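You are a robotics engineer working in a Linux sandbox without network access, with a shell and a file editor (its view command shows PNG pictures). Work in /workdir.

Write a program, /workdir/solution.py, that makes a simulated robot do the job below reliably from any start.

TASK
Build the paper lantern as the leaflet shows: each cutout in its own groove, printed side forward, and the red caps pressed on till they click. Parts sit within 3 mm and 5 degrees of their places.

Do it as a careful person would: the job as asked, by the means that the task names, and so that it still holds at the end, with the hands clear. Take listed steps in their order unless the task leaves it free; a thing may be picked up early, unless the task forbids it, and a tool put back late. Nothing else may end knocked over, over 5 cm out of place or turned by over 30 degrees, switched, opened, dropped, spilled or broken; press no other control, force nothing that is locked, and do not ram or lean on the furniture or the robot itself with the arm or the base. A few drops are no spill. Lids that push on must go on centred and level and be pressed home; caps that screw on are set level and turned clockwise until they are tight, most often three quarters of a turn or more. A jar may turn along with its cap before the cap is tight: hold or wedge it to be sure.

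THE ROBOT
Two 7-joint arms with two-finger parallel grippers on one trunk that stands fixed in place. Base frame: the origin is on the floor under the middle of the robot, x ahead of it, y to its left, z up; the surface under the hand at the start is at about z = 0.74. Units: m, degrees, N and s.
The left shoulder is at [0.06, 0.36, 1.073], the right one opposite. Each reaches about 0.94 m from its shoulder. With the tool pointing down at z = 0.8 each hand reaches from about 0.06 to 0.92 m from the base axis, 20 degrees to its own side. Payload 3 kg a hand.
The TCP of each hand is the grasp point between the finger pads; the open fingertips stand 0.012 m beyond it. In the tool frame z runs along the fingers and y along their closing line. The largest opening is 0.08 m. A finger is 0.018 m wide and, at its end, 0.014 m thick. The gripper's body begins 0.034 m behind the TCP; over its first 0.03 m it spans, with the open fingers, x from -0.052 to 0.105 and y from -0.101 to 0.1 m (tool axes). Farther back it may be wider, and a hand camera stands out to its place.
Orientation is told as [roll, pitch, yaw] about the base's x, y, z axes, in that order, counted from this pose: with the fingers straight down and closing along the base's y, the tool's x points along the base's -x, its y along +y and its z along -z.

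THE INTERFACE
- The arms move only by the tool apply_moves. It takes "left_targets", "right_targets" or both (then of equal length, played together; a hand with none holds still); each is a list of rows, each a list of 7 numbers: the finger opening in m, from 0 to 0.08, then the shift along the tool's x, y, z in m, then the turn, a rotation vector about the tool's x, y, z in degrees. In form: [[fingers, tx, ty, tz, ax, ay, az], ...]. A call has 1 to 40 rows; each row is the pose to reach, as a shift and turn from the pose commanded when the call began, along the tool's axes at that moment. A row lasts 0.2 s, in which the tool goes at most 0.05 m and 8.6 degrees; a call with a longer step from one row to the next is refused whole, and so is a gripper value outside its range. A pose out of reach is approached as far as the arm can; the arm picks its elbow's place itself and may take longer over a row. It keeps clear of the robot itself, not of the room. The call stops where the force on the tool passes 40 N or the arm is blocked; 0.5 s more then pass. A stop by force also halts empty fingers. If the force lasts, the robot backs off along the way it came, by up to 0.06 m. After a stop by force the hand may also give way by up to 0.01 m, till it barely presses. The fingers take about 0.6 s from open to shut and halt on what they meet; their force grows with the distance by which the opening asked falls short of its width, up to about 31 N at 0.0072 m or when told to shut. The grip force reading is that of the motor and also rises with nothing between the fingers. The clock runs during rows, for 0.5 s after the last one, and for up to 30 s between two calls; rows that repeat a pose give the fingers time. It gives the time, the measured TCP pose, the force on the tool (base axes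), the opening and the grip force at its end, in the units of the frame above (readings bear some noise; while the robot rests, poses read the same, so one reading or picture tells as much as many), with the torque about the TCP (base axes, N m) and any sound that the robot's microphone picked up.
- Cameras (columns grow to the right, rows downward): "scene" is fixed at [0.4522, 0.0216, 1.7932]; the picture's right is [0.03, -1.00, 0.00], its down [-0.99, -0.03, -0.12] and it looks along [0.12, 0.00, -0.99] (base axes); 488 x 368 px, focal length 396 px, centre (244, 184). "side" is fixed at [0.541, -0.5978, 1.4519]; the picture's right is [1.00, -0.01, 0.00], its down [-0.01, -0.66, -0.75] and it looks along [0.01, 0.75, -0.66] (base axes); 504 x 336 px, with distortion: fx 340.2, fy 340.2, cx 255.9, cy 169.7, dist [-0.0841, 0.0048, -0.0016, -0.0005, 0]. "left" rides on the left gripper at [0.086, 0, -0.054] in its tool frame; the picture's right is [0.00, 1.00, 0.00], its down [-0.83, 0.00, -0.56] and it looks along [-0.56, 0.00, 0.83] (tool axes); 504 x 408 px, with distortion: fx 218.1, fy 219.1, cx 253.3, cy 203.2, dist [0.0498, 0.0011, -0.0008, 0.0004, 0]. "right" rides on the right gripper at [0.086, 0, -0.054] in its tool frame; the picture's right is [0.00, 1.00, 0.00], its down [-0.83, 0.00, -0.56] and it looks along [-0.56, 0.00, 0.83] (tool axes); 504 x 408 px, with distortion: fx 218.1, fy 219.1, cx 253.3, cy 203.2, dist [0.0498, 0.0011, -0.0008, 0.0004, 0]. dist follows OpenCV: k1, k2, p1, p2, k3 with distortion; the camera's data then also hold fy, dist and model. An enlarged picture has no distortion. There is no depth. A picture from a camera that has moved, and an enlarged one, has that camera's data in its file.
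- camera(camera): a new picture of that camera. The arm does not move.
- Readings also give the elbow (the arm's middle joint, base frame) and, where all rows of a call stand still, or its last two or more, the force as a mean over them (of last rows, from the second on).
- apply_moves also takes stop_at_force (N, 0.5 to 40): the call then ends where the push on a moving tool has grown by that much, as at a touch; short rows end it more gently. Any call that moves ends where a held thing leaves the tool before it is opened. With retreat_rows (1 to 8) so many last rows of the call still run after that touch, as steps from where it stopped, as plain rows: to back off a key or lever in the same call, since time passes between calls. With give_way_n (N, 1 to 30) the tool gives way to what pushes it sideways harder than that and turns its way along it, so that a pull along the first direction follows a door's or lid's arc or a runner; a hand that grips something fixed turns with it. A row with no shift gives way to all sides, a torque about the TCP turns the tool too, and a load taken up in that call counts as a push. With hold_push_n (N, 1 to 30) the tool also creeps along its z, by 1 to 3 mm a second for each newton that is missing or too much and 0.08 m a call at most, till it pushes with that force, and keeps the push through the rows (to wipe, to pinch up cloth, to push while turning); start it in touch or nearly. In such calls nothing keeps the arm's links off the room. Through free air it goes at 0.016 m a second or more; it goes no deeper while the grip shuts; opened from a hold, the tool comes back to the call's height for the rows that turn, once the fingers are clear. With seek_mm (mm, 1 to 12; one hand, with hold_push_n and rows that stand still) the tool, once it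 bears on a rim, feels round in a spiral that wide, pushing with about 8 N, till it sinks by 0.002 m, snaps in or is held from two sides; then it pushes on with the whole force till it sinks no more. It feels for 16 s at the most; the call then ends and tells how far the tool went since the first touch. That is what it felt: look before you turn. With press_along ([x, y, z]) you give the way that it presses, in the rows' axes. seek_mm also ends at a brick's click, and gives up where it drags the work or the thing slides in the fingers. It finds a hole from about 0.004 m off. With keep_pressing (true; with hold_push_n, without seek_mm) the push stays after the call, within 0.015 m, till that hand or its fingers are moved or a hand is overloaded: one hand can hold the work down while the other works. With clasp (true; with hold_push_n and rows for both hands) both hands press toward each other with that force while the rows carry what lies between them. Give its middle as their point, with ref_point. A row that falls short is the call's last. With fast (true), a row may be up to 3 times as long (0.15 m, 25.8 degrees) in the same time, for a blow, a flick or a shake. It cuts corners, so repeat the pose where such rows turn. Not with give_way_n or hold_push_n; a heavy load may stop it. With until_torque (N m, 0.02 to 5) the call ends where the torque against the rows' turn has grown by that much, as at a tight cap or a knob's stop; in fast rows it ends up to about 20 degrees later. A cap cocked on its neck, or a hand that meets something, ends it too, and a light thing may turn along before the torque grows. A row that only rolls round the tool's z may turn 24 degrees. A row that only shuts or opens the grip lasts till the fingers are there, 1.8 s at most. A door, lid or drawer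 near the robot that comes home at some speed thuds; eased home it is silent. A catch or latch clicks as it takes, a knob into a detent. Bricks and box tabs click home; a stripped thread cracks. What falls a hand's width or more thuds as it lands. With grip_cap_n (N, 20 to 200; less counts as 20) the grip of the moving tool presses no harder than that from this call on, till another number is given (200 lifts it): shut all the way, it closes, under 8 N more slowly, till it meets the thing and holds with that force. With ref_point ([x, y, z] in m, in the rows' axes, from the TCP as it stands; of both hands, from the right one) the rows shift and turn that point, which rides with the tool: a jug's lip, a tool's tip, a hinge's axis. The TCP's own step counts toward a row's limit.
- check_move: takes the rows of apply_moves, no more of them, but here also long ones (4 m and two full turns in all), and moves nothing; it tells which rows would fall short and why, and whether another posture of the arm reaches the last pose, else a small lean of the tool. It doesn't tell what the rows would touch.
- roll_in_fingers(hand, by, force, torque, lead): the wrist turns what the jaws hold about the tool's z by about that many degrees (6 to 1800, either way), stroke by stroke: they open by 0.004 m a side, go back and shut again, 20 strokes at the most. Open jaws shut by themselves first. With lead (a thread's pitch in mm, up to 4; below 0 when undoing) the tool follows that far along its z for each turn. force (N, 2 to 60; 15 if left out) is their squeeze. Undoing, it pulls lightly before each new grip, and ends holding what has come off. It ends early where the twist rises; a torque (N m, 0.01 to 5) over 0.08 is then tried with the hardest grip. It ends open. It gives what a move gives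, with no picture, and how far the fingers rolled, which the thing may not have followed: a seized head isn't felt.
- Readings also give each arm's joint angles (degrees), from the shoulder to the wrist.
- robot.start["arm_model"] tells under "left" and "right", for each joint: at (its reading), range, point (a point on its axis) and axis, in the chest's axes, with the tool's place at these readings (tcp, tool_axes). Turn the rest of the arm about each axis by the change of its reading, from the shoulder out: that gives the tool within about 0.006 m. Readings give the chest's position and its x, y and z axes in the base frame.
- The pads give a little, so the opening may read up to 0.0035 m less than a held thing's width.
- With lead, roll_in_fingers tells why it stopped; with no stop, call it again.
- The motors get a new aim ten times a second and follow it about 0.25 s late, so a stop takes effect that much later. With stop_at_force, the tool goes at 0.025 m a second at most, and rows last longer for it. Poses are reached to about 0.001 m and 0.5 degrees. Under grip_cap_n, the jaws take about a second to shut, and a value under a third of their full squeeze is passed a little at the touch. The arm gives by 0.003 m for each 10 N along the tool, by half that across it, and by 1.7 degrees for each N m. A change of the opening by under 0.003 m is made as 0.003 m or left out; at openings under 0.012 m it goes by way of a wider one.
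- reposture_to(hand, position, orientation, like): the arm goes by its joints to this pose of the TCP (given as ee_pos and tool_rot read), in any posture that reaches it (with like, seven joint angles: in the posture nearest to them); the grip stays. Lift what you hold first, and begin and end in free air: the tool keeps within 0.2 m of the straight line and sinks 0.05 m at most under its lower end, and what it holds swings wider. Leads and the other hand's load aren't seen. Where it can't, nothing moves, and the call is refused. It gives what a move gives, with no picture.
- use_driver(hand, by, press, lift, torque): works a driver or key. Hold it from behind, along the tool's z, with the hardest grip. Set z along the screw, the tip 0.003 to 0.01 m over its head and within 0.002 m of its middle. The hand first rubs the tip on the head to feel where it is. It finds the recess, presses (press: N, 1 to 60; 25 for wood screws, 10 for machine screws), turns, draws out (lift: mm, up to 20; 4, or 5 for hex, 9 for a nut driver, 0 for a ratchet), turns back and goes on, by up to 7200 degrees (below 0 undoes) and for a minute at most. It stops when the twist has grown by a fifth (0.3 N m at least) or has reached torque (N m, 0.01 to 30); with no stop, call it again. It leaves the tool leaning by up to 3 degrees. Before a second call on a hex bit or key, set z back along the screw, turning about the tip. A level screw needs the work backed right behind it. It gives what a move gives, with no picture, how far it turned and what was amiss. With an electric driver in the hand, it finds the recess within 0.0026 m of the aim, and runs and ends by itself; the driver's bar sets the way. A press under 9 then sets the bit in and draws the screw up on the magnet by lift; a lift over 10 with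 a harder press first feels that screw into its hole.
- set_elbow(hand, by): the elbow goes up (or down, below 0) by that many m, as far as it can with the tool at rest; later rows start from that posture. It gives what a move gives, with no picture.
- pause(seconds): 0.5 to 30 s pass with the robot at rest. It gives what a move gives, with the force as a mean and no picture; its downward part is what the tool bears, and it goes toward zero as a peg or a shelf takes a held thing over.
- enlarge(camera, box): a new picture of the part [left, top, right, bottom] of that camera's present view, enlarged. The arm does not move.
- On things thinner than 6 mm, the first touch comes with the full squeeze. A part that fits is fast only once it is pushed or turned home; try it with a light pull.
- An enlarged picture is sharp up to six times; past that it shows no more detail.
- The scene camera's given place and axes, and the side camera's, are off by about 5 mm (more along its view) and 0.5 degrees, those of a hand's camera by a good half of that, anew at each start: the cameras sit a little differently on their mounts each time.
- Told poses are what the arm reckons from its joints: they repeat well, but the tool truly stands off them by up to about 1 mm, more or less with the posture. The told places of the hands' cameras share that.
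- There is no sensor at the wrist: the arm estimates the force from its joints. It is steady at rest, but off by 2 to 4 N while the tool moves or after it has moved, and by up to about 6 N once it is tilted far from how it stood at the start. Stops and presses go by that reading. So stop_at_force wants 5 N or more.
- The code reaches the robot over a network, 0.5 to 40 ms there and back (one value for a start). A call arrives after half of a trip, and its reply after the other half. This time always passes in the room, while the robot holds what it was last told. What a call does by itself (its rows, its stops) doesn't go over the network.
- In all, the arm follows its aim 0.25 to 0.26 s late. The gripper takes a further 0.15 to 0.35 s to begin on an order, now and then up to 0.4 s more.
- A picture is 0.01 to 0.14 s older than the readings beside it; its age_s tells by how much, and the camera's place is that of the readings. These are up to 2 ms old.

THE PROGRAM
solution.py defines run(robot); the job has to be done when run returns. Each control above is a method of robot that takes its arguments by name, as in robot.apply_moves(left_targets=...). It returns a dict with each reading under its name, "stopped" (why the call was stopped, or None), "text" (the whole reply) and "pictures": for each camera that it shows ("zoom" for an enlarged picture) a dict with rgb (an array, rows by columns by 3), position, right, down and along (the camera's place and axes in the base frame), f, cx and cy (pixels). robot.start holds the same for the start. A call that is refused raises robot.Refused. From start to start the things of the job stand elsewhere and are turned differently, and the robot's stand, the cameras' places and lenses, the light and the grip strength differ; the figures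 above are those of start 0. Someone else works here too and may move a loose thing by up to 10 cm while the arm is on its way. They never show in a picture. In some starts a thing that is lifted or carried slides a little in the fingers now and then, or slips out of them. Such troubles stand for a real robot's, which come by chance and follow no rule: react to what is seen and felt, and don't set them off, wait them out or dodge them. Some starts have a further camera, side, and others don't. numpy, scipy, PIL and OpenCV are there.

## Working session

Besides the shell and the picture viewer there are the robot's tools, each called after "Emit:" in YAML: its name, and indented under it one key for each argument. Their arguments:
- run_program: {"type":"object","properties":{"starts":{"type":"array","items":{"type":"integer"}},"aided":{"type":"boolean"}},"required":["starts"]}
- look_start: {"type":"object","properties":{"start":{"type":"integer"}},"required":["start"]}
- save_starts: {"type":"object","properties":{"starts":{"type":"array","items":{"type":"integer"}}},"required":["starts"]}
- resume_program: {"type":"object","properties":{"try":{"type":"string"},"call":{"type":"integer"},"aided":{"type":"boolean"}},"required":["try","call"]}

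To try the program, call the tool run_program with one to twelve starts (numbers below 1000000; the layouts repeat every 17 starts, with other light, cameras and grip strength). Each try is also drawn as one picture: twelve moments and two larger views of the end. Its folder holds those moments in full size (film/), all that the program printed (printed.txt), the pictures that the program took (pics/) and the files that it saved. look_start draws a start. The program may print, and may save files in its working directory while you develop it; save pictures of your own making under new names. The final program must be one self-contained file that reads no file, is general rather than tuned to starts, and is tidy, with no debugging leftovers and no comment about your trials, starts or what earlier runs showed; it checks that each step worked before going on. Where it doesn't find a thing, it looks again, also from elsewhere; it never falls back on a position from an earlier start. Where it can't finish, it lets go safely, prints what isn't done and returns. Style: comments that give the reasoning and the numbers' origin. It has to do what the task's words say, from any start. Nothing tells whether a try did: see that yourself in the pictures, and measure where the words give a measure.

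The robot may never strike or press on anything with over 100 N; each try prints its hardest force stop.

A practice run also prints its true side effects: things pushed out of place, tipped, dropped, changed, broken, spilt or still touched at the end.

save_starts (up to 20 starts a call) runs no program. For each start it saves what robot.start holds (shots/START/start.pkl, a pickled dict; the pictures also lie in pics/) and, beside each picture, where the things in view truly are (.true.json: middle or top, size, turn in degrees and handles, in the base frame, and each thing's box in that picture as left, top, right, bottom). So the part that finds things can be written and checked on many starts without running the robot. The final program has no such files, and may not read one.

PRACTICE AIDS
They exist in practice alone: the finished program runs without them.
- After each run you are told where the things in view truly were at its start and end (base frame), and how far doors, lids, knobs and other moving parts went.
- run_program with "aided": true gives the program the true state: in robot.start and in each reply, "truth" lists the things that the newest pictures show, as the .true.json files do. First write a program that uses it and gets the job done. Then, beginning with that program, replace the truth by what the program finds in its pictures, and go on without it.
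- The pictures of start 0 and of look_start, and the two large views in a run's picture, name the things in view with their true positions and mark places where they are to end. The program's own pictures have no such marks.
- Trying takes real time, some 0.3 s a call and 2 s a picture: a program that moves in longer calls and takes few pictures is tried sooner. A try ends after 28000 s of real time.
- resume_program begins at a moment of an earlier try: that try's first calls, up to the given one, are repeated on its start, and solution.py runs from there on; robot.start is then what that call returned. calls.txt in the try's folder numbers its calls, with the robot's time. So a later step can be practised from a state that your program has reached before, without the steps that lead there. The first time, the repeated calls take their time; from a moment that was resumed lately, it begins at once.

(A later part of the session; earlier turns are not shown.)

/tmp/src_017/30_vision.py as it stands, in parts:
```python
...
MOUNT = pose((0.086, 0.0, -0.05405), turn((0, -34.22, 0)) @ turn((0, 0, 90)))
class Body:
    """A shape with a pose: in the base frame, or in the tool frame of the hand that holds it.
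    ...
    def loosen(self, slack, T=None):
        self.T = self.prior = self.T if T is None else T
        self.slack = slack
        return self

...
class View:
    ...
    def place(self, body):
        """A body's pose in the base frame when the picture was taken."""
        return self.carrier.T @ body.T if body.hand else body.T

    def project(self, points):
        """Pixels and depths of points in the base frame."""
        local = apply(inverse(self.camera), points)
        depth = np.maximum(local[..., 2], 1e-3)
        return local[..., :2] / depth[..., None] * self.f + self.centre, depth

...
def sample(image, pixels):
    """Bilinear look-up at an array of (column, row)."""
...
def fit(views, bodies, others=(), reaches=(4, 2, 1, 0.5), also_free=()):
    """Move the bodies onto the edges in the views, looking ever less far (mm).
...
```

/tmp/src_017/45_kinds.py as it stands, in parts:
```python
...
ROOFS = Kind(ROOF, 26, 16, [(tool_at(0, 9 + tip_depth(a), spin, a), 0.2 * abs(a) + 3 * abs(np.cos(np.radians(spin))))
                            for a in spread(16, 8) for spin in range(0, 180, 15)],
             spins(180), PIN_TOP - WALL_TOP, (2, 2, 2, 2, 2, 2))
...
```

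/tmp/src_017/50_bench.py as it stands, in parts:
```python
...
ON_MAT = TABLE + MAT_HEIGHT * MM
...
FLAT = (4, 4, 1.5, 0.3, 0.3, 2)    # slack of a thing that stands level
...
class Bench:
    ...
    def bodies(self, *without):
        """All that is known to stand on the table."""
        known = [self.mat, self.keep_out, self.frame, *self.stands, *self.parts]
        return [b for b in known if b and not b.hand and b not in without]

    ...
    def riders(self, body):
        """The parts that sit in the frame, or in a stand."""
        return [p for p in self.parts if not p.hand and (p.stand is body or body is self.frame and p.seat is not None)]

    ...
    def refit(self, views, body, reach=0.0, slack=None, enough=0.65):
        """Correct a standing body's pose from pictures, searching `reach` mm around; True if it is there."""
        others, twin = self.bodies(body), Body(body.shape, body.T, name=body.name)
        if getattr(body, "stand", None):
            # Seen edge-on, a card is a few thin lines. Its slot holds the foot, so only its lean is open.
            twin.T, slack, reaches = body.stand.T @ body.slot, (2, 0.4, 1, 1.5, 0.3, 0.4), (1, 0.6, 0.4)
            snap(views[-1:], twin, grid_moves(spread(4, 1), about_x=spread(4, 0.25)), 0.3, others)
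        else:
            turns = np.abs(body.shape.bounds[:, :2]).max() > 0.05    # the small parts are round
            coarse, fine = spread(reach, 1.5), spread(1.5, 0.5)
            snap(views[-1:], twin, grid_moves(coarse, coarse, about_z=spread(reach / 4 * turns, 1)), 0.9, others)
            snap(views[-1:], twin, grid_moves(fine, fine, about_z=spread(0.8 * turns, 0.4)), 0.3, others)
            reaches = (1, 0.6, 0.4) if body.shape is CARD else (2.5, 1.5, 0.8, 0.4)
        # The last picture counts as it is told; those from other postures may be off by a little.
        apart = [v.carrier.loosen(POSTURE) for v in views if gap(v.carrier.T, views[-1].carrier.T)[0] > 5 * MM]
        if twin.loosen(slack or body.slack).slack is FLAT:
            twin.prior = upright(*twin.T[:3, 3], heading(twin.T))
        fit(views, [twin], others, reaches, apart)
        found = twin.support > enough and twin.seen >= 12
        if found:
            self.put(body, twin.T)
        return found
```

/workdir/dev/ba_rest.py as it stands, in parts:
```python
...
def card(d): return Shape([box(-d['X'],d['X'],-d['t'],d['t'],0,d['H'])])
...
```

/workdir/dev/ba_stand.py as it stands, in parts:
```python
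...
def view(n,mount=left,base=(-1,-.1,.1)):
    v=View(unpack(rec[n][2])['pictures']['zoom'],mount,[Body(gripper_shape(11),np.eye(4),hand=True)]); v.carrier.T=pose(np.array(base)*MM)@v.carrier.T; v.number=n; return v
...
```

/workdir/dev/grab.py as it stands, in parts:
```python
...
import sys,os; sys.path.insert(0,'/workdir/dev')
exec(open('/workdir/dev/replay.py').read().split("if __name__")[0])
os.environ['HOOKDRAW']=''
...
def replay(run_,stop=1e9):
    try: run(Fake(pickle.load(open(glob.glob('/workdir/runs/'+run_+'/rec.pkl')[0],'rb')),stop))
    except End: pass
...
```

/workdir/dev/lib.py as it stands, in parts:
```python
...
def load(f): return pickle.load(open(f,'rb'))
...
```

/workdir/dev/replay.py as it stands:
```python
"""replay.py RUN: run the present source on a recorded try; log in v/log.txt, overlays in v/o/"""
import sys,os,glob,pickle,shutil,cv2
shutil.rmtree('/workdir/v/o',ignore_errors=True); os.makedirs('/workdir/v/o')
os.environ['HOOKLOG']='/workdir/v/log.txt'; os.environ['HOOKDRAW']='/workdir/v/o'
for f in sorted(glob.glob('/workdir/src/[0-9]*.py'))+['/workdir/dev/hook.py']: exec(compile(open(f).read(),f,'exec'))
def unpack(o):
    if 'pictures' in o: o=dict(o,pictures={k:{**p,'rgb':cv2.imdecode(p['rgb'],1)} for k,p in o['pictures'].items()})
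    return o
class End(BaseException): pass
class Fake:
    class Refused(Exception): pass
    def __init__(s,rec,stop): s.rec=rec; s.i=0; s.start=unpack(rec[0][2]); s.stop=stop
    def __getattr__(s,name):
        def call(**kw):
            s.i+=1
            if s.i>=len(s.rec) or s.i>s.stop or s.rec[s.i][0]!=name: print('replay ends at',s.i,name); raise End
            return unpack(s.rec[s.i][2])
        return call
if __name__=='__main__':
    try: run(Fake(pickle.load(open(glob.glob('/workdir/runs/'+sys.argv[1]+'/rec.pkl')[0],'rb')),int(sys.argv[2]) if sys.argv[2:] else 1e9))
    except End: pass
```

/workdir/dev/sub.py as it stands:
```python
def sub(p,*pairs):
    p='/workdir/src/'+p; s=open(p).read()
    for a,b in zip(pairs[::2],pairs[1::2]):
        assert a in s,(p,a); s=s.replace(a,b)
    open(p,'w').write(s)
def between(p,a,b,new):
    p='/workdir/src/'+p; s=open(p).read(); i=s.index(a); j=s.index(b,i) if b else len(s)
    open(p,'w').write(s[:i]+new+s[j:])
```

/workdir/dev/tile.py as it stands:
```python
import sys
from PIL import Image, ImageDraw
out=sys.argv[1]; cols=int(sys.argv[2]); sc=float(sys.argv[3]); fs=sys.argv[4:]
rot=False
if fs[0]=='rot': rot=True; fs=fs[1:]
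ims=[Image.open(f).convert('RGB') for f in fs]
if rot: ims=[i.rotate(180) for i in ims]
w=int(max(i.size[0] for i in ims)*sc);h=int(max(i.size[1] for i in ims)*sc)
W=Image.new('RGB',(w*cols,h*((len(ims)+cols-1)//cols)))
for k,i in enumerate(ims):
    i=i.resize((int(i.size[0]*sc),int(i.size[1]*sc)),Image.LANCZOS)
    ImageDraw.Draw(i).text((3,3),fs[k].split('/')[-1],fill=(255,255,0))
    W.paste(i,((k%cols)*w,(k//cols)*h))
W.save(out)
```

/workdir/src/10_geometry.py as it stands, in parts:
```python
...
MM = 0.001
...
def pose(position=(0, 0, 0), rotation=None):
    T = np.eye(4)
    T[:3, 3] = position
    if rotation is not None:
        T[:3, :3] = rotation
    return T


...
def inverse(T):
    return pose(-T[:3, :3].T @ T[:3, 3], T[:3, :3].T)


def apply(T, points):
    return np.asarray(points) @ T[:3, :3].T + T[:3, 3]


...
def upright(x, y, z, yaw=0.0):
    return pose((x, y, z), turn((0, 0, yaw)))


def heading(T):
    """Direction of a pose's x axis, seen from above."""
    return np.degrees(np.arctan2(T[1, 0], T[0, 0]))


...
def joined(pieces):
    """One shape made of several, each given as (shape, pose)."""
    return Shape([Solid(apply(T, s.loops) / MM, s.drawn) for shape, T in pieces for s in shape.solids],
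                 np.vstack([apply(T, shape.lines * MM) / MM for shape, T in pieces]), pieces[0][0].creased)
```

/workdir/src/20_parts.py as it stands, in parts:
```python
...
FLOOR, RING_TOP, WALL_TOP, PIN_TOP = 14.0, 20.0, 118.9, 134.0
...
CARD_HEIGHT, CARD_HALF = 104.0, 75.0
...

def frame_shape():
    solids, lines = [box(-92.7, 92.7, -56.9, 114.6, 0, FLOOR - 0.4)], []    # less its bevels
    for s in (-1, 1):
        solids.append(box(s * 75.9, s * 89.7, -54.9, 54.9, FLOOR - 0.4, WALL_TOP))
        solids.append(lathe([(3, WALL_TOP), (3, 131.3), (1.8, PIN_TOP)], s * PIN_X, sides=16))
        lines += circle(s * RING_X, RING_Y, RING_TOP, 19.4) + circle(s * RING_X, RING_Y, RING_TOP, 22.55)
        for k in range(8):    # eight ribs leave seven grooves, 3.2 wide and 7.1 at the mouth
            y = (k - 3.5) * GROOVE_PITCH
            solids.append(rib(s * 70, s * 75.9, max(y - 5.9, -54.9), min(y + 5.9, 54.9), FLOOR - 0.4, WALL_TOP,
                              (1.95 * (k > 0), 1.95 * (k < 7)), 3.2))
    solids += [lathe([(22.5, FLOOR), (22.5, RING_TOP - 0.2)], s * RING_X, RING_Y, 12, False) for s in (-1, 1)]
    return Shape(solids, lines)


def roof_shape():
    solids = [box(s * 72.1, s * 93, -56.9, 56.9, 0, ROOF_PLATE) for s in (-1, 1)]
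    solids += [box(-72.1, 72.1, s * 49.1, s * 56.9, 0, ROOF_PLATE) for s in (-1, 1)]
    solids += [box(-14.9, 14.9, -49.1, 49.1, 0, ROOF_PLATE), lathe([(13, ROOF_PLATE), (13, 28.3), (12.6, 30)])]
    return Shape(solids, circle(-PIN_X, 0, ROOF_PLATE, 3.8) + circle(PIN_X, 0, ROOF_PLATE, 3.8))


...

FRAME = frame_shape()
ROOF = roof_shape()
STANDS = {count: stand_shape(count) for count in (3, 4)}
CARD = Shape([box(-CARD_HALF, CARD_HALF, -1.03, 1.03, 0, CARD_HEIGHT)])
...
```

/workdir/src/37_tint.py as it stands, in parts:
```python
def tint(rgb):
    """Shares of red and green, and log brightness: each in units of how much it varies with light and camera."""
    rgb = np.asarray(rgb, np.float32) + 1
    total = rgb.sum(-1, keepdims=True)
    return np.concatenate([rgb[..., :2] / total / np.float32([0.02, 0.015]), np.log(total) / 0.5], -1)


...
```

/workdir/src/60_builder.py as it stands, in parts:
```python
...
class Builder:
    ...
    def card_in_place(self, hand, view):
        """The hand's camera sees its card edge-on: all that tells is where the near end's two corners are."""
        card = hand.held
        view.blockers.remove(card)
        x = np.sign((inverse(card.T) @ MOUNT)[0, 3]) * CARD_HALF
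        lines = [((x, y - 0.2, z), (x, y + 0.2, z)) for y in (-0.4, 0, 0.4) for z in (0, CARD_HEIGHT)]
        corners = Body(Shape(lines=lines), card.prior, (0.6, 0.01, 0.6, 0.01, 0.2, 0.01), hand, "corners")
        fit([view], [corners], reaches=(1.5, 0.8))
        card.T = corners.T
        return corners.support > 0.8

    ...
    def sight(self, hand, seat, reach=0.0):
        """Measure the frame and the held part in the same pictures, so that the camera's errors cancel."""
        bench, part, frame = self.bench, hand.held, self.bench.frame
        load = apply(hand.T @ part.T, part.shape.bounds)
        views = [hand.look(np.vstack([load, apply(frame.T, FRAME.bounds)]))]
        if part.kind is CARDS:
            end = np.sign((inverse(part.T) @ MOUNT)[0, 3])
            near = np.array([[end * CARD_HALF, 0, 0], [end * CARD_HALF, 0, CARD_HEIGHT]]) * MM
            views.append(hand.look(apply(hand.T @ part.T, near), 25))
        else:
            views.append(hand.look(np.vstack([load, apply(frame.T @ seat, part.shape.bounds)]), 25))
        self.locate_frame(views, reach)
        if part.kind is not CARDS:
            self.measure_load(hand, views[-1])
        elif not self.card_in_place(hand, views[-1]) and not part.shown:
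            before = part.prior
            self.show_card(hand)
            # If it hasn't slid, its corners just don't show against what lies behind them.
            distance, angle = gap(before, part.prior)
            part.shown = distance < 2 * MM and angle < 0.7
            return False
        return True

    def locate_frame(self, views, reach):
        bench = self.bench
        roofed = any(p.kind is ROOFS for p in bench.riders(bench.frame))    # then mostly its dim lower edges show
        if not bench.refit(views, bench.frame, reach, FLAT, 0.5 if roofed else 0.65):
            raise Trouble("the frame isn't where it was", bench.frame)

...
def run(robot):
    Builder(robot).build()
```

View /workdir/v/a.png

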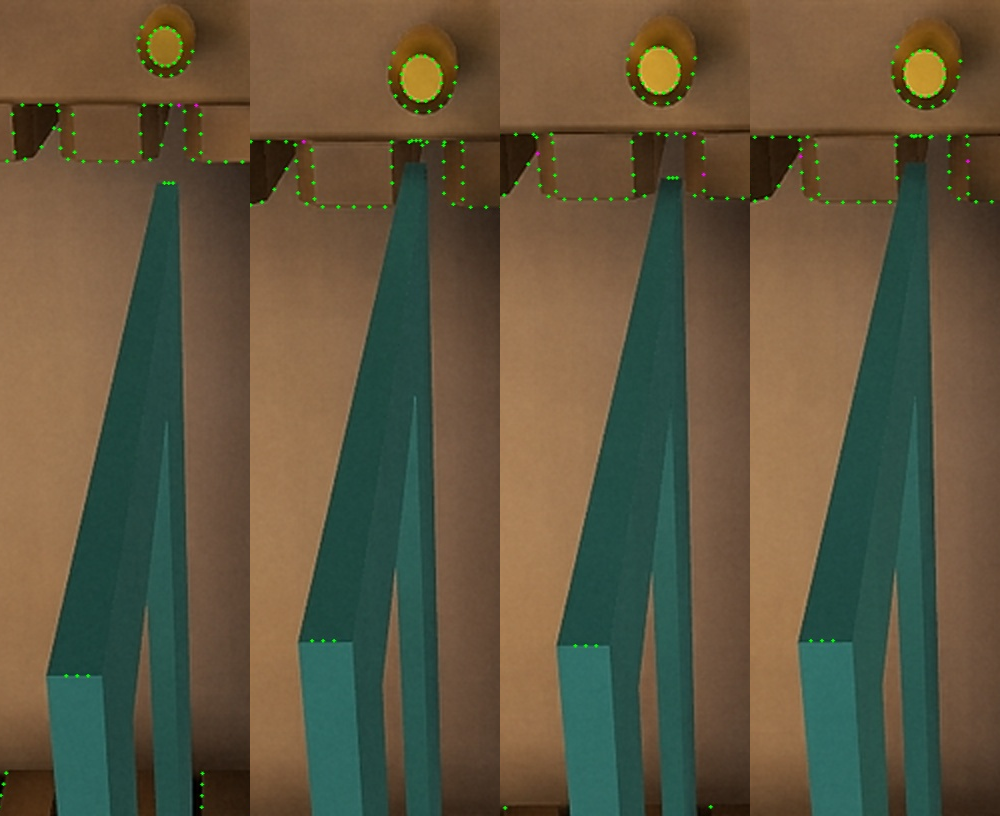

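```bash
cd /workdir; python - <<'E'
exec(open('dev/sub.py').read())
sub('60_builder.py',
'''        fit([view], [corners], reaches=(1.5, 0.8))
''','''        # Keep only how unlike the card's end each pixel is, up to 20 levels, so that edges behind it vanish.
        on_end = apply(view.place(corners), np.array([(x, 0, 25), (x, 0, CARD_HEIGHT - 10)]) * MM)
        unlike = [np.linalg.norm(view.smooth - own, axis=2) for own in sample(view.smooth, view.project(on_end)[0])]
        view.smooth = np.dstack([np.minimum(np.minimum(*unlike), 20)] * 3)
        fit([view], [corners], reaches=(1.5, 0.8))
''',
'''            part.shown = distance < 2 * MM and angle < 0.7
''','''            if distance < 2 * MM and angle < 0.7:
                part.loosen(part.slack, before).shown = True
''',
'''        roofed = any(p.kind is ROOFS for p in bench.riders(bench.frame))    # then mostly its dim lower edges show
        if not bench.refit(views, bench.frame, reach, FLAT, 0.5 if roofed else 0.65):
''','''        if not bench.refit(views, bench.frame, reach, FLAT, 0.55):
''')
sub('20_parts.py',
'''def frame_shape():''','''def frame_shape(ribs):''',
'''        for k in range(8):    # eight ribs leave seven grooves, 3.2 wide and 7.1 at the mouth''',
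'''        for k in range(ribs):    # eight ribs leave seven grooves, 3.2 wide and 7.1 at the mouth''',
'''FRAME = frame_shape()
ROOF = roof_shape()
''','''FRAME = frame_shape(8)
ROOF = roof_shape()
ROOFED_FRAME = joined([(frame_shape(0), np.eye(4)), (ROOF, pose((0, 0, WALL_TOP * MM)))])    # the ribs lie in shadow
''')
sub('50_bench.py',
'''        others, twin = self.bodies(body), Body(body.shape, body.T, name=body.name)
''','''        roof = [p for p in self.riders(body) if p.kind is ROOFS]
        others, twin = self.bodies(body, *roof), Body(ROOFED_FRAME if roof else body.shape, body.T, name=body.name)
''',
'''            twin.prior = upright(*twin.T[:3, 3], heading(twin.T))''','''            twin.prior = upright(*twin.T[:2, 3], ON_MAT, heading(twin.T))''')
E
for r in 40 43 50 36; do python dev/replay.py 017_start$r; grep "corners" v/log.txt | awk '{printf "%s %s %s%s | ", $1,$6,$8,$12}'; echo; awk '/plan roof/{f=1} f&&/fit|seated|TROUBLE/' v/log.txt | cut -c1-140; done
```

```text
replay ends at 197 apply_moves
113 0.50/6 [-0.1-0.0] | 120 1.00/6 [0.3-0.0] | 123 0.83/6 [1.00.0] | 141 1.00/6 [0.40.0] | 144 1.00/6 [0.90.0] | 163 1.00/6 [-0.30.0] | 166 1.00/6 [-0.20.0] | 185 0.50/6 [0.3-0.0] | 192 1.00/6 [1.5-0.0] | 195 0.50/6 [0.80.0] | 
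replay ends at 189 enlarge
119 1.00/6 [1.1-0.0] | 122 1.00/6 [1.10.0] | 140 1.00/6 [0.4-0.0] | 143 0.83/6 [0.40.0] | 161 1.00/6 [0.3-0.0] | 164 1.00/6 [0.5-0.0] | 182 1.00/6 [0.0-0.0] | 185 0.50/6 [-0.00.0] | 
replay ends at 119 enlarge
112 1.00/6 [0.10.0] | 115 0.50/6 [-0.10.0] | 
replay ends at 117 apply_moves
112 1.00/6 [-0.30.0] | 115 0.50/6 [-0.0-0.0] | 
```

```bash
cd /workdir; cat > /tmp/t.py <<'E'
import sys
sys.argv=['x',sys.argv[1],sys.argv[2]]
src=open('/workdir/dev/replay.py').read().replace("if __name__=='__main__':","if 0:")
exec(src)
import numpy as np
_c=Builder.card_in_place
OUT=[]
def c(self,hand,view):
    import copy
    raw=view.smooth.copy(); card=hand.held
    x=np.sign((inverse(card.T)@MOUNT)[0,3])*CARD_HALF
    pts=apply(view.carrier.T@card.prior,np.array([(x,0,z) for z in np.arange(-12,106,1.)])*MM)
    px=view.project(pts)[0]
    r=_c(self,hand,view)
    OUT.append((view.number,raw,view.smooth,px))
    return r
Builder.card_in_place=c
try: run(Fake(pickle.load(open(glob.glob('/workdir/runs/'+sys.argv[1]+'/rec.pkl')[0],'rb')),int(sys.argv[2])))
except End: pass
n,raw,sm,px=OUT[-1]
print(n,px[[0,12,37,106,116]]); print(np.round(sample(raw,px)[[0,4,8,10,12,14,16,20,24,30,37,50,70,90,106,112]]).astype(int).tolist())
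cv2.imwrite('/workdir/v/a%s.png'%sys.argv[1][-2:],np.hstack([raw[:,190:320,::-1],sm[:,190:320]*12]).clip(0,255).astype(np.uint8))
E
python /tmp/t.py 017_start40 195; python /tmp/t.py 017_start50 115;  python /tmp/t.py 017_start43 185; python dev/tile.py v/a.png 3 1.5 v/a40.png v/a50.png v/a43.png
```

```text
replay ends at 196 apply_moves
195 [[274.9560803   63.28050632]
 [273.04420138  72.93527055]
 [268.05111488  98.14977169]
 [237.42794027 252.79321113]
 [227.75004625 301.66544065]]
[[133, 99, 65], [116, 83, 52], [69, 46, 26], [48, 30, 14], [49, 31, 17], [50, 32, 18], [52, 34, 19], [47, 40, 27], [30, 54, 48], [35, 68, 59], [36, 72, 64], [37, 77, 67], [34, 72, 63], [33, 73, 63], [31, 70, 62], [31, 70, 61]]
replay ends at 116 apply_moves
115 [[252.93790702  67.4212305 ]
 [252.87806422  78.1679446 ]
 [252.72234322 106.13269858]
 [251.78482204 274.49501312]
 [251.49466003 326.60300683]]
[[127, 96, 69], [129, 98, 73], [132, 101, 75], [129, 99, 76], [130, 109, 91], [128, 115, 100], [129, 116, 100], [133, 119, 103], [136, 123, 106], [143, 131, 112], [147, 134, 115], [147, 132, 116], [145, 132, 115], [149, 134, 116], [147, 135, 118], [144, 131, 115]]
replay ends at 186 apply_moves
185 [[250.81003863  75.8443532 ]
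 [250.93910555  86.29829981]
 [251.27240403 113.29425271]
 [253.20408509 269.75332499]
 [253.77710874 316.16613637]]
[[97, 78, 64], [97, 79, 66], [98, 80, 68], [81, 73, 64], [38, 50, 46], [28, 52, 48], [30, 57, 54], [34, 66, 61], [38, 77, 72], [39, 81, 75], [40, 85, 79], [39, 85, 77], [38, 83, 77], [38, 84, 78], [35, 81, 76], [36, 84, 77]]
```

View /workdir/v/a.png

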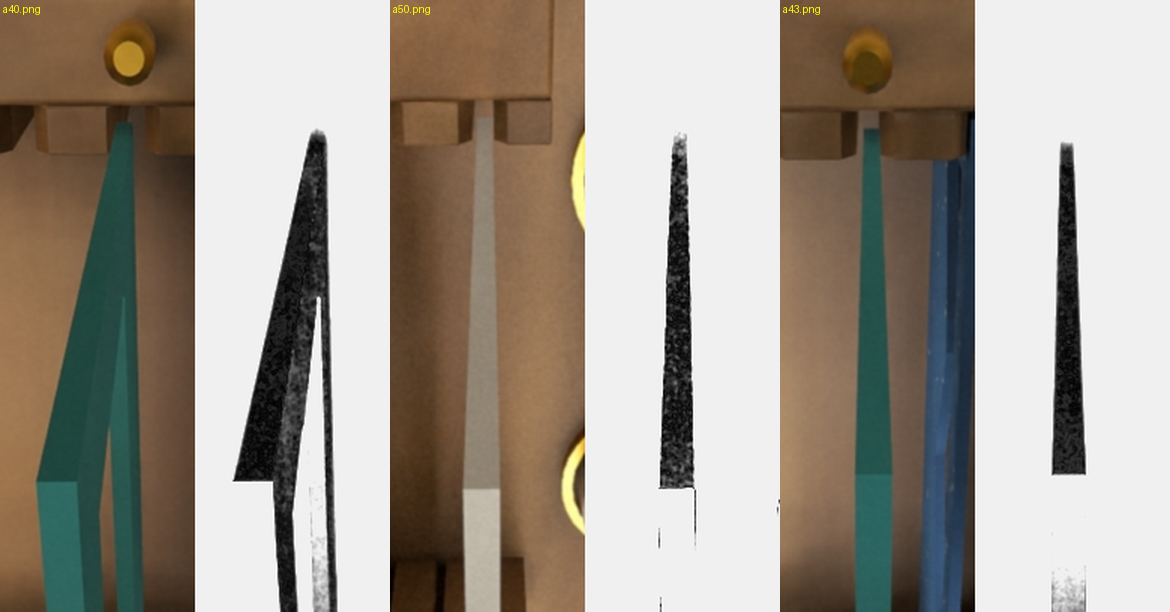

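```bash
cd /workdir; python - <<'E'
exec(open('dev/sub.py').read())
between('60_builder.py','        # Keep only how unlike','        fit([view], [corners]',
'''        # Black out all of another hue than the card's end, so that edges behind it don't pass for its corners.
        own = sample(view.smooth, view.project(apply(view.place(corners), [(x * MM, 0, CARD_HEIGHT / 2 * MM)]))[0])
        unlike = np.linalg.norm((tint(view.smooth) - tint(own))[..., :2], axis=2, keepdims=True)
        view.smooth *= np.clip(2 - unlike / 3, 0, 1)
''')
E
for r in 40 43 50 36 7 16; do python dev/replay.py 017_start$r; grep "corners" runs/017_start$r/log.txt | awk '{printf "%s %s %s] | ", $1,$6,$8}'; echo; grep "corners" v/log.txt | awk '{printf "%s %s %s] | ", $1,$6,$8}'; echo; awk '/plan roof/{f=1} f&&/fit.*(frame|roof)|seated|TROUBLE/' v/log.txt | cut -c1-140; done
```

```text
replay ends at 197 apply_moves
113 0.50/6 [-0.0] | 120 1.00/6 [0.2] | 123 1.00/6 [0.2] | 141 1.00/6 [0.4] | 144 1.00/6 [0.3] | 163 1.00/6 [-0.0] | 166 1.00/6 [-0.0] | 185 0.50/6 [0.2] | 192 1.00/6 [1.3] | 195 1.00/6 [-0.8] | 198 1.00/6 [1.3] | 201 1.00/6 [-1.3] | 204 1.00/6 [1.3] | 207 1.00/6 [-1.3] | 210 1.00/6 [1.3] | 213 1.00/6 [-0.5] | 216 1.00/6 [1.3] | 220 1.00/6 [-0.8] | 223 0.50/6 [0.8] | 231 1.00/6 [0.9] | 234 1.00/6 [-0.7] | 237 1.00/6 [0.9] | 240 1.00/6 [0.9] | 259 1.00/6 [-0.2] | 262 1.00/6 [-0.3] | 281 1.00/6 [0.1] | 284 1.00/6 [0.2] | 303 1.00/6 [-0.1] | 306 1.00/6 [-0.1] | 
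113 0.50/6 [-0.0] | 120 1.00/6 [0.2] | 123 1.00/6 [0.2] | 141 1.00/6 [0.2] | 144 1.00/6 [0.2] | 163 1.00/6 [-0.2] | 166 1.00/6 [-0.2] | 185 0.50/6 [0.2] | 192 1.00/6 [1.4] | 195 1.00/6 [1.5] | 
The lantern is built.
119 1.00/6 [1.0] | 122 1.00/6 [1.0] | 140 1.00/6 [0.1] | 143 1.00/6 [0.1] | 161 1.00/6 [0.1] | 164 1.00/6 [0.1] | 182 1.00/6 [-0.2] | 185 1.00/6 [-0.2] | 204 1.00/6 [-0.2] | 207 1.00/6 [-0.2] | 226 1.00/6 [0.1] | 229 1.00/6 [0.0] | 248 1.00/6 [0.1] | 251 1.00/6 [0.1] | 
119 1.00/6 [1.0] | 122 1.00/6 [1.0] | 140 1.00/6 [0.0] | 143 1.00/6 [0.0] | 161 1.00/6 [0.1] | 164 1.00/6 [0.2] | 182 1.00/6 [-0.0] | 185 1.00/6 [0.0] | 204 1.00/6 [-0.3] | 207 1.00/6 [-0.4] | 226 1.00/6 [0.2] | 229 1.00/6 [0.2] | 248 1.00/6 [0.1] | 251 1.00/6 [0.1] | 
261 401.7   fit [261] roof 0.93/521 moved [0.2 0.0 0.4][-0.1 0.0 0.0] at [503.6 377.1 744.1] 105.5 tilt 4.0
263 407.5   fit [263] roof 0.90/387 moved [-0.2 -0.2 0.1][-0.1 -0.0 -0.0] at [503.8 377.0 744.2] 105.5 tilt 4.1
263 407.5   fit [261, 263] roof 0.92/909 moved [0.0 0.0 0.0][0.0 0.0 -0.0] at [503.8 377.0 744.2] 105.5 tilt 4.1
270 419.0   fit [269, 270] frame 0.93/608 moved [0.0 0.1 0.2][-0.0 0.1 0.1] at [585.9 93.1 747.0] -19.3 tilt 0.1
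270 419.0   fit [270] roof 0.84/371 moved [-0.5 -0.2 -0.3][-0.3 -0.0 0.0] at [-0.5 -0.2 -0.3] 0.0 tilt 179.7
273 421.2   fit [272, 273] frame 0.94/574 moved [-0.1 0.1 0.1][-0.0 -0.0 0.0] at [585.8 93.3 747.1] -19.3 tilt 0.1
273 421.2   fit [273] roof 0.88/371 moved [-0.4 -0.2 -0.4][-0.3 -0.0 0.0] at [-0.4 -0.2 -0.4] 0.0 tilt 179.7
280 428.3   fit [279, 280] frame 0.87/1202 moved [0.7 -0.2 -1.1][0.2 -0.4 -0.0] at [585.9 93.0 745.9] -19.3 tilt 0.4
280 428.3   fit [279] roof 0.87/447 moved [-0.0 -0.1 -0.2][-0.1 0.3 -0.1] at [585.1 92.8 864.7] -19.4 tilt 0.1
280 428.3 seated roof True cpu 0.5
292 448.9   fit [291, 292] frame 0.74/732 moved [-0.7 -0.3 0.3][-0.1 0.3 0.0] at [585.8 93.2 746.3] -19.7 tilt 0.1
295 451.1   fit [294, 295] frame 0.67/535 moved [-0.3 0.9 -0.1][0.2 0.1 -0.0] at [585.7 93.7 746.2] -19.7 tilt 0.3
298 452.6   fit [297, 298] frame 0.71/542 moved [0.1 0.2 -0.2][0.1 -0.0 -0.1] at [585.8 93.9 746.0] -19.7 tilt 0.4
306 461.9   fit [305, 306] frame 0.88/723 moved [-0.8 -0.1 -0.4][-0.1 0.3 0.2] at [585.2 94.5 745.6] -19.6 tilt 0.4
306 461.9 seated cap True cpu 0.4
318 484.0   fit [317, 318] frame 0.83/712 moved [-0.2 0.8 0.4][-0.0 -0.4 0.2] at [586.1 93.0 745.9] -19.3 tilt 0.3
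321 486.3   fit [320, 321] frame 0.80/640 moved [-0.6 0.3 0.3][-0.1 0.0 -0.1] at [585.9 92.8 746.2] -19.4 tilt 0.2
329 495.8   fit [328, 329] frame 0.83/857 moved [0.5 0.4 -0.3][0.1 -0.3 0.3] at [586.3 92.5 745.9] -19.1 tilt 0.4
329 495.8 seated cap True cpu 0.4
replay ends at 290 enlarge
112 1.00/6 [-0.1] | 115 1.00/6 [-0.1] | 133 1.00/6 [0.2] | 136 1.00/6 [0.2] | 154 1.00/6 [-0.3] | 157 1.00/6 [-0.3] | 175 1.00/6 [0.1] | 178 1.00/6 [0.2] | 197 1.00/6 [-0.1] | 200 1.00/6 [-0.1] | 219 1.00/6 [-0.2] | 222 1.00/6 [-0.2] | 241 1.00/6 [-0.6] | 244 1.00/6 [-0.7] | 
112 1.00/6 [-0.1] | 115 1.00/6 [-0.1] | 133 1.00/6 [0.1] | 136 1.00/6 [0.1] | 154 1.00/6 [-0.1] | 157 1.00/6 [-0.1] | 175 1.00/6 [0.3] | 178 1.00/6 [0.5] | 197 1.00/6 [-0.3] | 200 1.00/6 [-0.4] | 219 1.00/6 [-0.1] | 222 1.00/6 [-0.0] | 241 1.00/6 [-0.7] | 244 1.00/6 [-0.7] | 
254 374.4   fit [254] roof 0.95/454 moved [-0.1 0.1 0.3][0.0 -0.0 0.0] at [548.3 341.4 745.9] 118.4 tilt 0.2
256 380.2   fit [256] roof 0.92/339 moved [0.0 -0.3 0.0][-0.0 0.1 -0.0] at [548.0 341.3 745.9] 118.3 tilt 0.1
256 380.2   fit [254, 256] roof 0.94/793 moved [-0.0 -0.0 -0.0][0.0 -0.0 0.0] at [548.1 341.3 745.9] 118.4 tilt 0.2
263 388.9   fit [262, 263] frame 0.87/506 moved [-0.2 -0.2 -0.3][-0.2 0.0 -0.1] at [551.2 105.4 747.0] -85.7 tilt 0.1
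263 388.9   fit [263] roof 0.80/340 moved [0.1 -0.1 -0.2][0.1 0.0 -0.1] at [0.1 -0.1 -0.2] -0.1 tilt 179.9
266 391.1   fit [265, 266] frame 0.92/490 moved [-0.2 -0.2 -0.0][0.0 -0.0 0.0] at [551.0 105.6 747.0] -85.7 tilt 0.1
266 391.1   fit [266] roof 0.82/340 moved [0.0 -0.1 -0.1][0.1 0.1 -0.1] at [0.0 -0.1 -0.1] -0.1 tilt 179.9
273 397.9   fit [272, 273] frame 0.85/1176 moved [0.5 0.2 -0.9][0.0 -0.2 -0.1] at [551.3 105.1 746.1] -85.7 tilt 0.2
273 397.9   fit [272] roof 0.88/452 moved [0.1 0.0 0.0][0.1 -0.1 0.1] at [551.2 105.6 865.0] 94.3 tilt 0.1
273 397.9 seated roof True cpu 0.5
285 419.1   fit [284, 285] frame 0.82/517 moved [0.0 0.7 0.3][-0.1 0.1 0.4] at [550.8 106.0 746.4] -85.5 tilt 0.1
288 421.1   fit [287, 288] frame 0.80/467 moved [0.2 0.3 0.1][0.1 -0.2 -0.1] at [551.1 105.8 746.5] -85.6 tilt 0.2
replay ends at 303 apply_moves
112 1.00/6 [-0.2] | 115 1.00/6 [-0.1] | 118 1.00/6 [-0.1] | 137 1.00/6 [-0.2] | 140 1.00/6 [-0.2] | 160 1.00/6 [-0.1] | 163 1.00/6 [-0.1] | 183 1.00/6 [-0.0] | 186 1.00/6 [-0.0] | 206 1.00/6 [0.2] | 209 1.00/6 [0.2] | 229 1.00/6 [-0.1] | 232 1.00/6 [-0.1] | 252 1.00/6 [-0.1] | 255 1.00/6 [-0.1] | 
112 1.00/6 [-0.2] | 115 1.00/6 [0.1] | 118 1.00/6 [-0.0] | 137 1.00/6 [-0.0] | 140 1.00/6 [-0.1] | 160 1.00/6 [-0.1] | 163 1.00/6 [-0.1] | 183 1.00/6 [-0.2] | 186 1.00/6 [-0.4] | 206 1.00/6 [0.3] | 209 1.00/6 [0.3] | 229 1.00/6 [-0.2] | 232 1.00/6 [-0.3] | 252 1.00/6 [-0.1] | 255 1.00/6 [-0.1] | 
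265 418.9   fit [265] roof 0.94/448 moved [-0.1 0.1 0.1][-0.2 -0.1 -0.0] at [530.8 286.5 746.2] 176.8 tilt 0.2
267 424.6   fit [267] roof 0.88/340 moved [0.1 -0.0 -0.0][0.1 0.1 -0.0] at [530.7 286.5 746.1] 176.8 tilt 0.1
267 424.6   fit [265, 267] roof 0.91/788 moved [-0.0 -0.0 0.0][-0.0 -0.0 0.0] at [530.7 286.5 746.1] 176.8 tilt 0.2
274 434.4   fit [273, 274] frame 0.88/602 moved [0.2 0.4 -0.2][0.1 -0.1 0.2] at [571.1 64.4 747.3] 91.7 tilt 0.1
274 434.4   fit [274] roof 0.83/341 moved [-0.2 -0.1 -0.2][0.0 -0.1 -0.1] at [-0.2 -0.1 -0.2] -0.1 tilt 179.9
277 436.7   fit [276, 277] frame 0.92/554 moved [-0.0 0.0 -0.1][-0.1 0.1 -0.1] at [571.0 64.4 747.1] 91.6 tilt 0.1
277 436.7   fit [277] roof 0.80/341 moved [-0.2 -0.1 -0.2][0.0 -0.1 -0.0] at [-0.2 -0.1 -0.2] -0.0 tilt 179.9
284 443.1   fit [283, 284] frame 0.87/1214 moved [-0.4 0.5 -0.7][0.3 0.1 -0.0] at [571.0 63.9 746.4] 91.6 tilt 0.3
284 443.1   fit [283] roof 0.88/443 moved [0.0 0.2 -0.3][0.2 0.1 0.0] at [571.7 64.3 865.0] -88.4 tilt 0.0
284 443.1 seated roof True cpu 0.5
295 460.5   fit [294, 295] frame 0.77/830 moved [-0.1 0.1 -0.2][-0.0 -0.0 -0.0] at [571.0 63.8 746.2] 91.6 tilt 0.3
298 462.8   fit [297, 298] frame 0.71/681 moved [0.5 0.1 0.3][0.0 0.0 -0.0] at [570.8 63.8 746.5] 91.5 tilt 0.3
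301 464.2   fit [300, 301] frame 0.71/682 moved [-0.0 0.1 0.0][0.0 -0.0 0.0] at [570.7 63.8 746.5] 91.5 tilt 0.3
The lantern is built.
119 1.00/6 [0.0] | 122 1.00/6 [0.0] | 140 0.50/6 [-0.1] | 147 1.00/6 [0.6] | 150 1.00/6 [0.6] | 169 1.00/6 [-0.2] | 172 1.00/6 [-0.2] | 191 0.50/6 [-0.4] | 198 1.00/6 [0.1] | 201 1.00/6 [0.1] | 220 1.00/6 [-0.1] | 223 1.00/6 [-0.1] | 242 1.00/6 [-0.1] | 245 1.00/6 [-0.2] | 264 1.00/6 [-0.1] | 267 1.00/6 [-0.1] | 
119 1.00/6 [0.0] | 122 1.00/6 [0.0] | 140 0.50/6 [-0.1] | 147 1.00/6 [0.5] | 150 1.00/6 [0.4] | 169 1.00/6 [-0.3] | 172 1.00/6 [-0.3] | 191 0.50/6 [-0.4] | 198 1.00/6 [0.3] | 201 1.00/6 [0.3] | 220 1.00/6 [-0.3] | 223 1.00/6 [-0.2] | 242 1.00/6 [0.1] | 245 1.00/6 [-0.1] | 264 1.00/6 [-0.1] | 267 1.00/6 [-0.1] | 
277 432.2   fit [277] roof 0.83/483 moved [0.2 -0.1 0.1][-0.3 0.0 -0.0] at [549.9 321.4 746.3] 145.7 tilt 0.3
279 437.9   fit [279] roof 0.88/325 moved [0.1 -0.2 -0.1][0.2 0.0 0.0] at [550.4 321.3 746.2] 145.8 tilt 0.2
279 437.9   fit [277, 279] roof 0.88/787 moved [0.0 -0.0 0.0][-0.1 -0.0 -0.0] at [550.4 321.3 746.2] 145.7 tilt 0.2
286 446.9   fit [285, 286] frame 0.91/612 moved [0.3 0.4 0.1][0.0 -0.0 0.2] at [574.4 14.3 747.2] 12.8 tilt 0.1
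286 446.9   fit [286] roof 0.85/352 moved [0.1 -0.1 0.0][-0.1 -0.2 -0.0] at [0.1 -0.1 0.0] -0.0 tilt 179.8
289 449.1   fit [288, 289] frame 0.92/495 moved [0.3 0.1 -0.0][-0.0 0.0 0.0] at [574.3 13.9 747.2] 12.8 tilt 0.1
289 449.1   fit [289] roof 0.84/352 moved [0.2 -0.1 0.0][-0.1 -0.2 -0.0] at [0.2 -0.1 0.0] -0.0 tilt 179.8
296 455.9   fit [295, 296] frame 0.90/1282 moved [-0.4 -0.5 -0.5][-0.1 0.2 0.1] at [573.9 13.9 746.7] 12.5 tilt 0.2
296 455.9   fit [295] roof 0.88/458 moved [-0.0 0.1 -0.4][-0.3 0.3 0.3] at [574.5 14.0 865.1] -167.5 tilt 0.2
296 455.9 seated roof True cpu 0.6
308 476.2   fit [307, 308] frame 0.80/808 moved [0.2 0.3 -0.7][0.1 0.0 -0.1] at [574.0 14.1 746.0] 12.4 tilt 0.3
311 478.4   fit [310, 311] frame 0.77/578 moved [-0.0 -0.1 0.2][-0.0 -0.0 0.0] at [574.0 14.1 746.2] 12.4 tilt 0.2
314 479.8   fit [313, 314] frame 0.76/574 moved [0.4 0.2 -0.3][0.1 0.0 -0.0] at [573.9 14.2 745.8] 12.4 tilt 0.2
322 489.3   fit [321, 322] frame 0.77/911 moved [-0.4 -0.2 0.2][-0.1 0.0 -0.1] at [573.9 14.6 746.1] 12.4 tilt 0.2
322 489.3 seated cap True cpu 0.7
333 506.9   fit [332, 333] frame 0.81/558 moved [0.8 0.0 0.0][0.1 -0.3 -0.1] at [574.7 14.7 746.1] 12.2 tilt 0.2
336 509.1   fit [335, 336] frame 0.86/442 moved [-0.3 0.4 0.3][0.0 0.1 -0.4] at [574.4 14.6 746.4] 12.2 tilt 0.2
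339 510.5   fit [338, 339] frame 0.85/430 moved [0.0 0.5 -0.2][-0.0 0.0 -0.4] at [574.4 14.6 746.2] 12.3 tilt 0.2
346 516.6   fit [345, 346] frame 0.82/614 moved [0.1 -0.2 0.3][0.0 -0.0 0.1] at [574.5 14.5 746.5] 12.4 tilt 0.2
346 516.6 seated cap True cpu 0.7
replay ends at 316 apply_moves
109 0.50/6 [-0.2] | 116 1.00/6 [-0.1] | 119 1.00/6 [-0.1] | 137 1.00/6 [0.5] | 140 1.00/6 [0.5] | 158 1.00/6 [-0.4] | 161 1.00/6 [-0.3] | 179 1.00/6 [0.5] | 182 1.00/6 [0.5] | 201 1.00/6 [-0.1] | 204 1.00/6 [-0.1] | 223 1.00/6 [0.3] | 226 1.00/6 [0.3] | 245 1.00/6 [-0.0] | 248 1.00/6 [-0.0] | 
109 0.50/6 [-0.2] | 116 1.00/6 [-0.1] | 119 1.00/6 [-0.1] | 137 1.00/6 [0.3] | 140 1.00/6 [0.3] | 158 1.00/6 [-0.3] | 161 1.00/6 [-0.3] | 179 1.00/6 [0.6] | 182 1.00/6 [0.7] | 201 1.00/6 [-0.2] | 204 1.00/6 [-0.3] | 223 1.00/6 [0.5] | 226 1.00/6 [0.4] | 245 1.00/6 [-0.0] | 248 1.00/6 [-0.0] | 
258 396.2   fit [258] roof 0.94/455 moved [0.1 -0.0 0.5][-0.0 -0.1 0.0] at [547.1 340.9 746.4] 118.4 tilt 0.2
260 402.0   fit [260] roof 0.94/338 moved [0.2 -0.1 -0.1][-0.1 0.1 -0.1] at [546.9 340.4 746.3] 118.3 tilt 0.1
260 402.0   fit [258, 260] roof 0.94/793 moved [-0.0 -0.0 -0.0][0.0 -0.0 0.0] at [546.9 340.4 746.3] 118.3 tilt 0.1
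267 410.7   fit [266, 267] frame 0.89/510 moved [0.2 -0.3 -0.3][-0.0 -0.0 0.2] at [549.9 104.8 747.4] -85.7 tilt 0.2
267 410.7   fit [267] roof 0.81/344 moved [-0.1 -0.2 0.2][-0.2 0.1 -0.1] at [-0.1 -0.2 0.2] -0.1 tilt 179.8
270 413.0   fit [269, 270] frame 0.90/418 moved [-0.1 -0.3 -0.1][-0.1 -0.1 -0.0] at [550.1 104.9 747.3] -85.7 tilt 0.1
270 413.0   fit [270] roof 0.83/344 moved [-0.1 -0.1 0.2][-0.1 0.1 -0.1] at [-0.1 -0.1 0.2] -0.1 tilt 179.8
277 420.2   fit [276, 277] frame 0.85/1174 moved [0.1 0.8 -0.8][0.2 -0.1 -0.2] at [550.4 105.3 746.5] -85.9 tilt 0.2
277 420.2   fit [276] roof 0.87/452 moved [-0.0 -0.0 -0.1][0.1 0.0 -0.1] at [550.0 105.1 865.3] 94.0 tilt 0.1
277 420.2 seated roof True cpu 0.5
289 440.9   fit [288, 289] frame 0.87/527 moved [0.4 0.3 0.4][-0.2 -0.1 0.3] at [550.2 104.9 746.9] -86.0 tilt 0.1
292 443.0   fit [291, 292] frame 0.82/415 moved [-0.4 0.3 -0.4][0.0 -0.0 -0.0] at [550.5 104.8 746.5] -86.0 tilt 0.1
300 453.3   fit [299, 300] frame 0.80/682 moved [-0.6 0.5 -0.2][0.3 0.3 0.2] at [550.4 105.9 746.3] -85.8 tilt 0.5
300 453.3 seated cap True cpu 0.7
311 472.1   fit [310, 311] frame 0.73/800 moved [0.9 -0.3 0.6][-0.0 -0.0 0.2] at [550.1 106.0 746.9] -86.0 tilt 0.4
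314 474.4   fit [313, 314] frame 0.70/635 moved [0.5 -1.0 0.2][-0.4 0.1 0.2] at [549.1 105.4 747.1] -85.8 tilt 0.2
```

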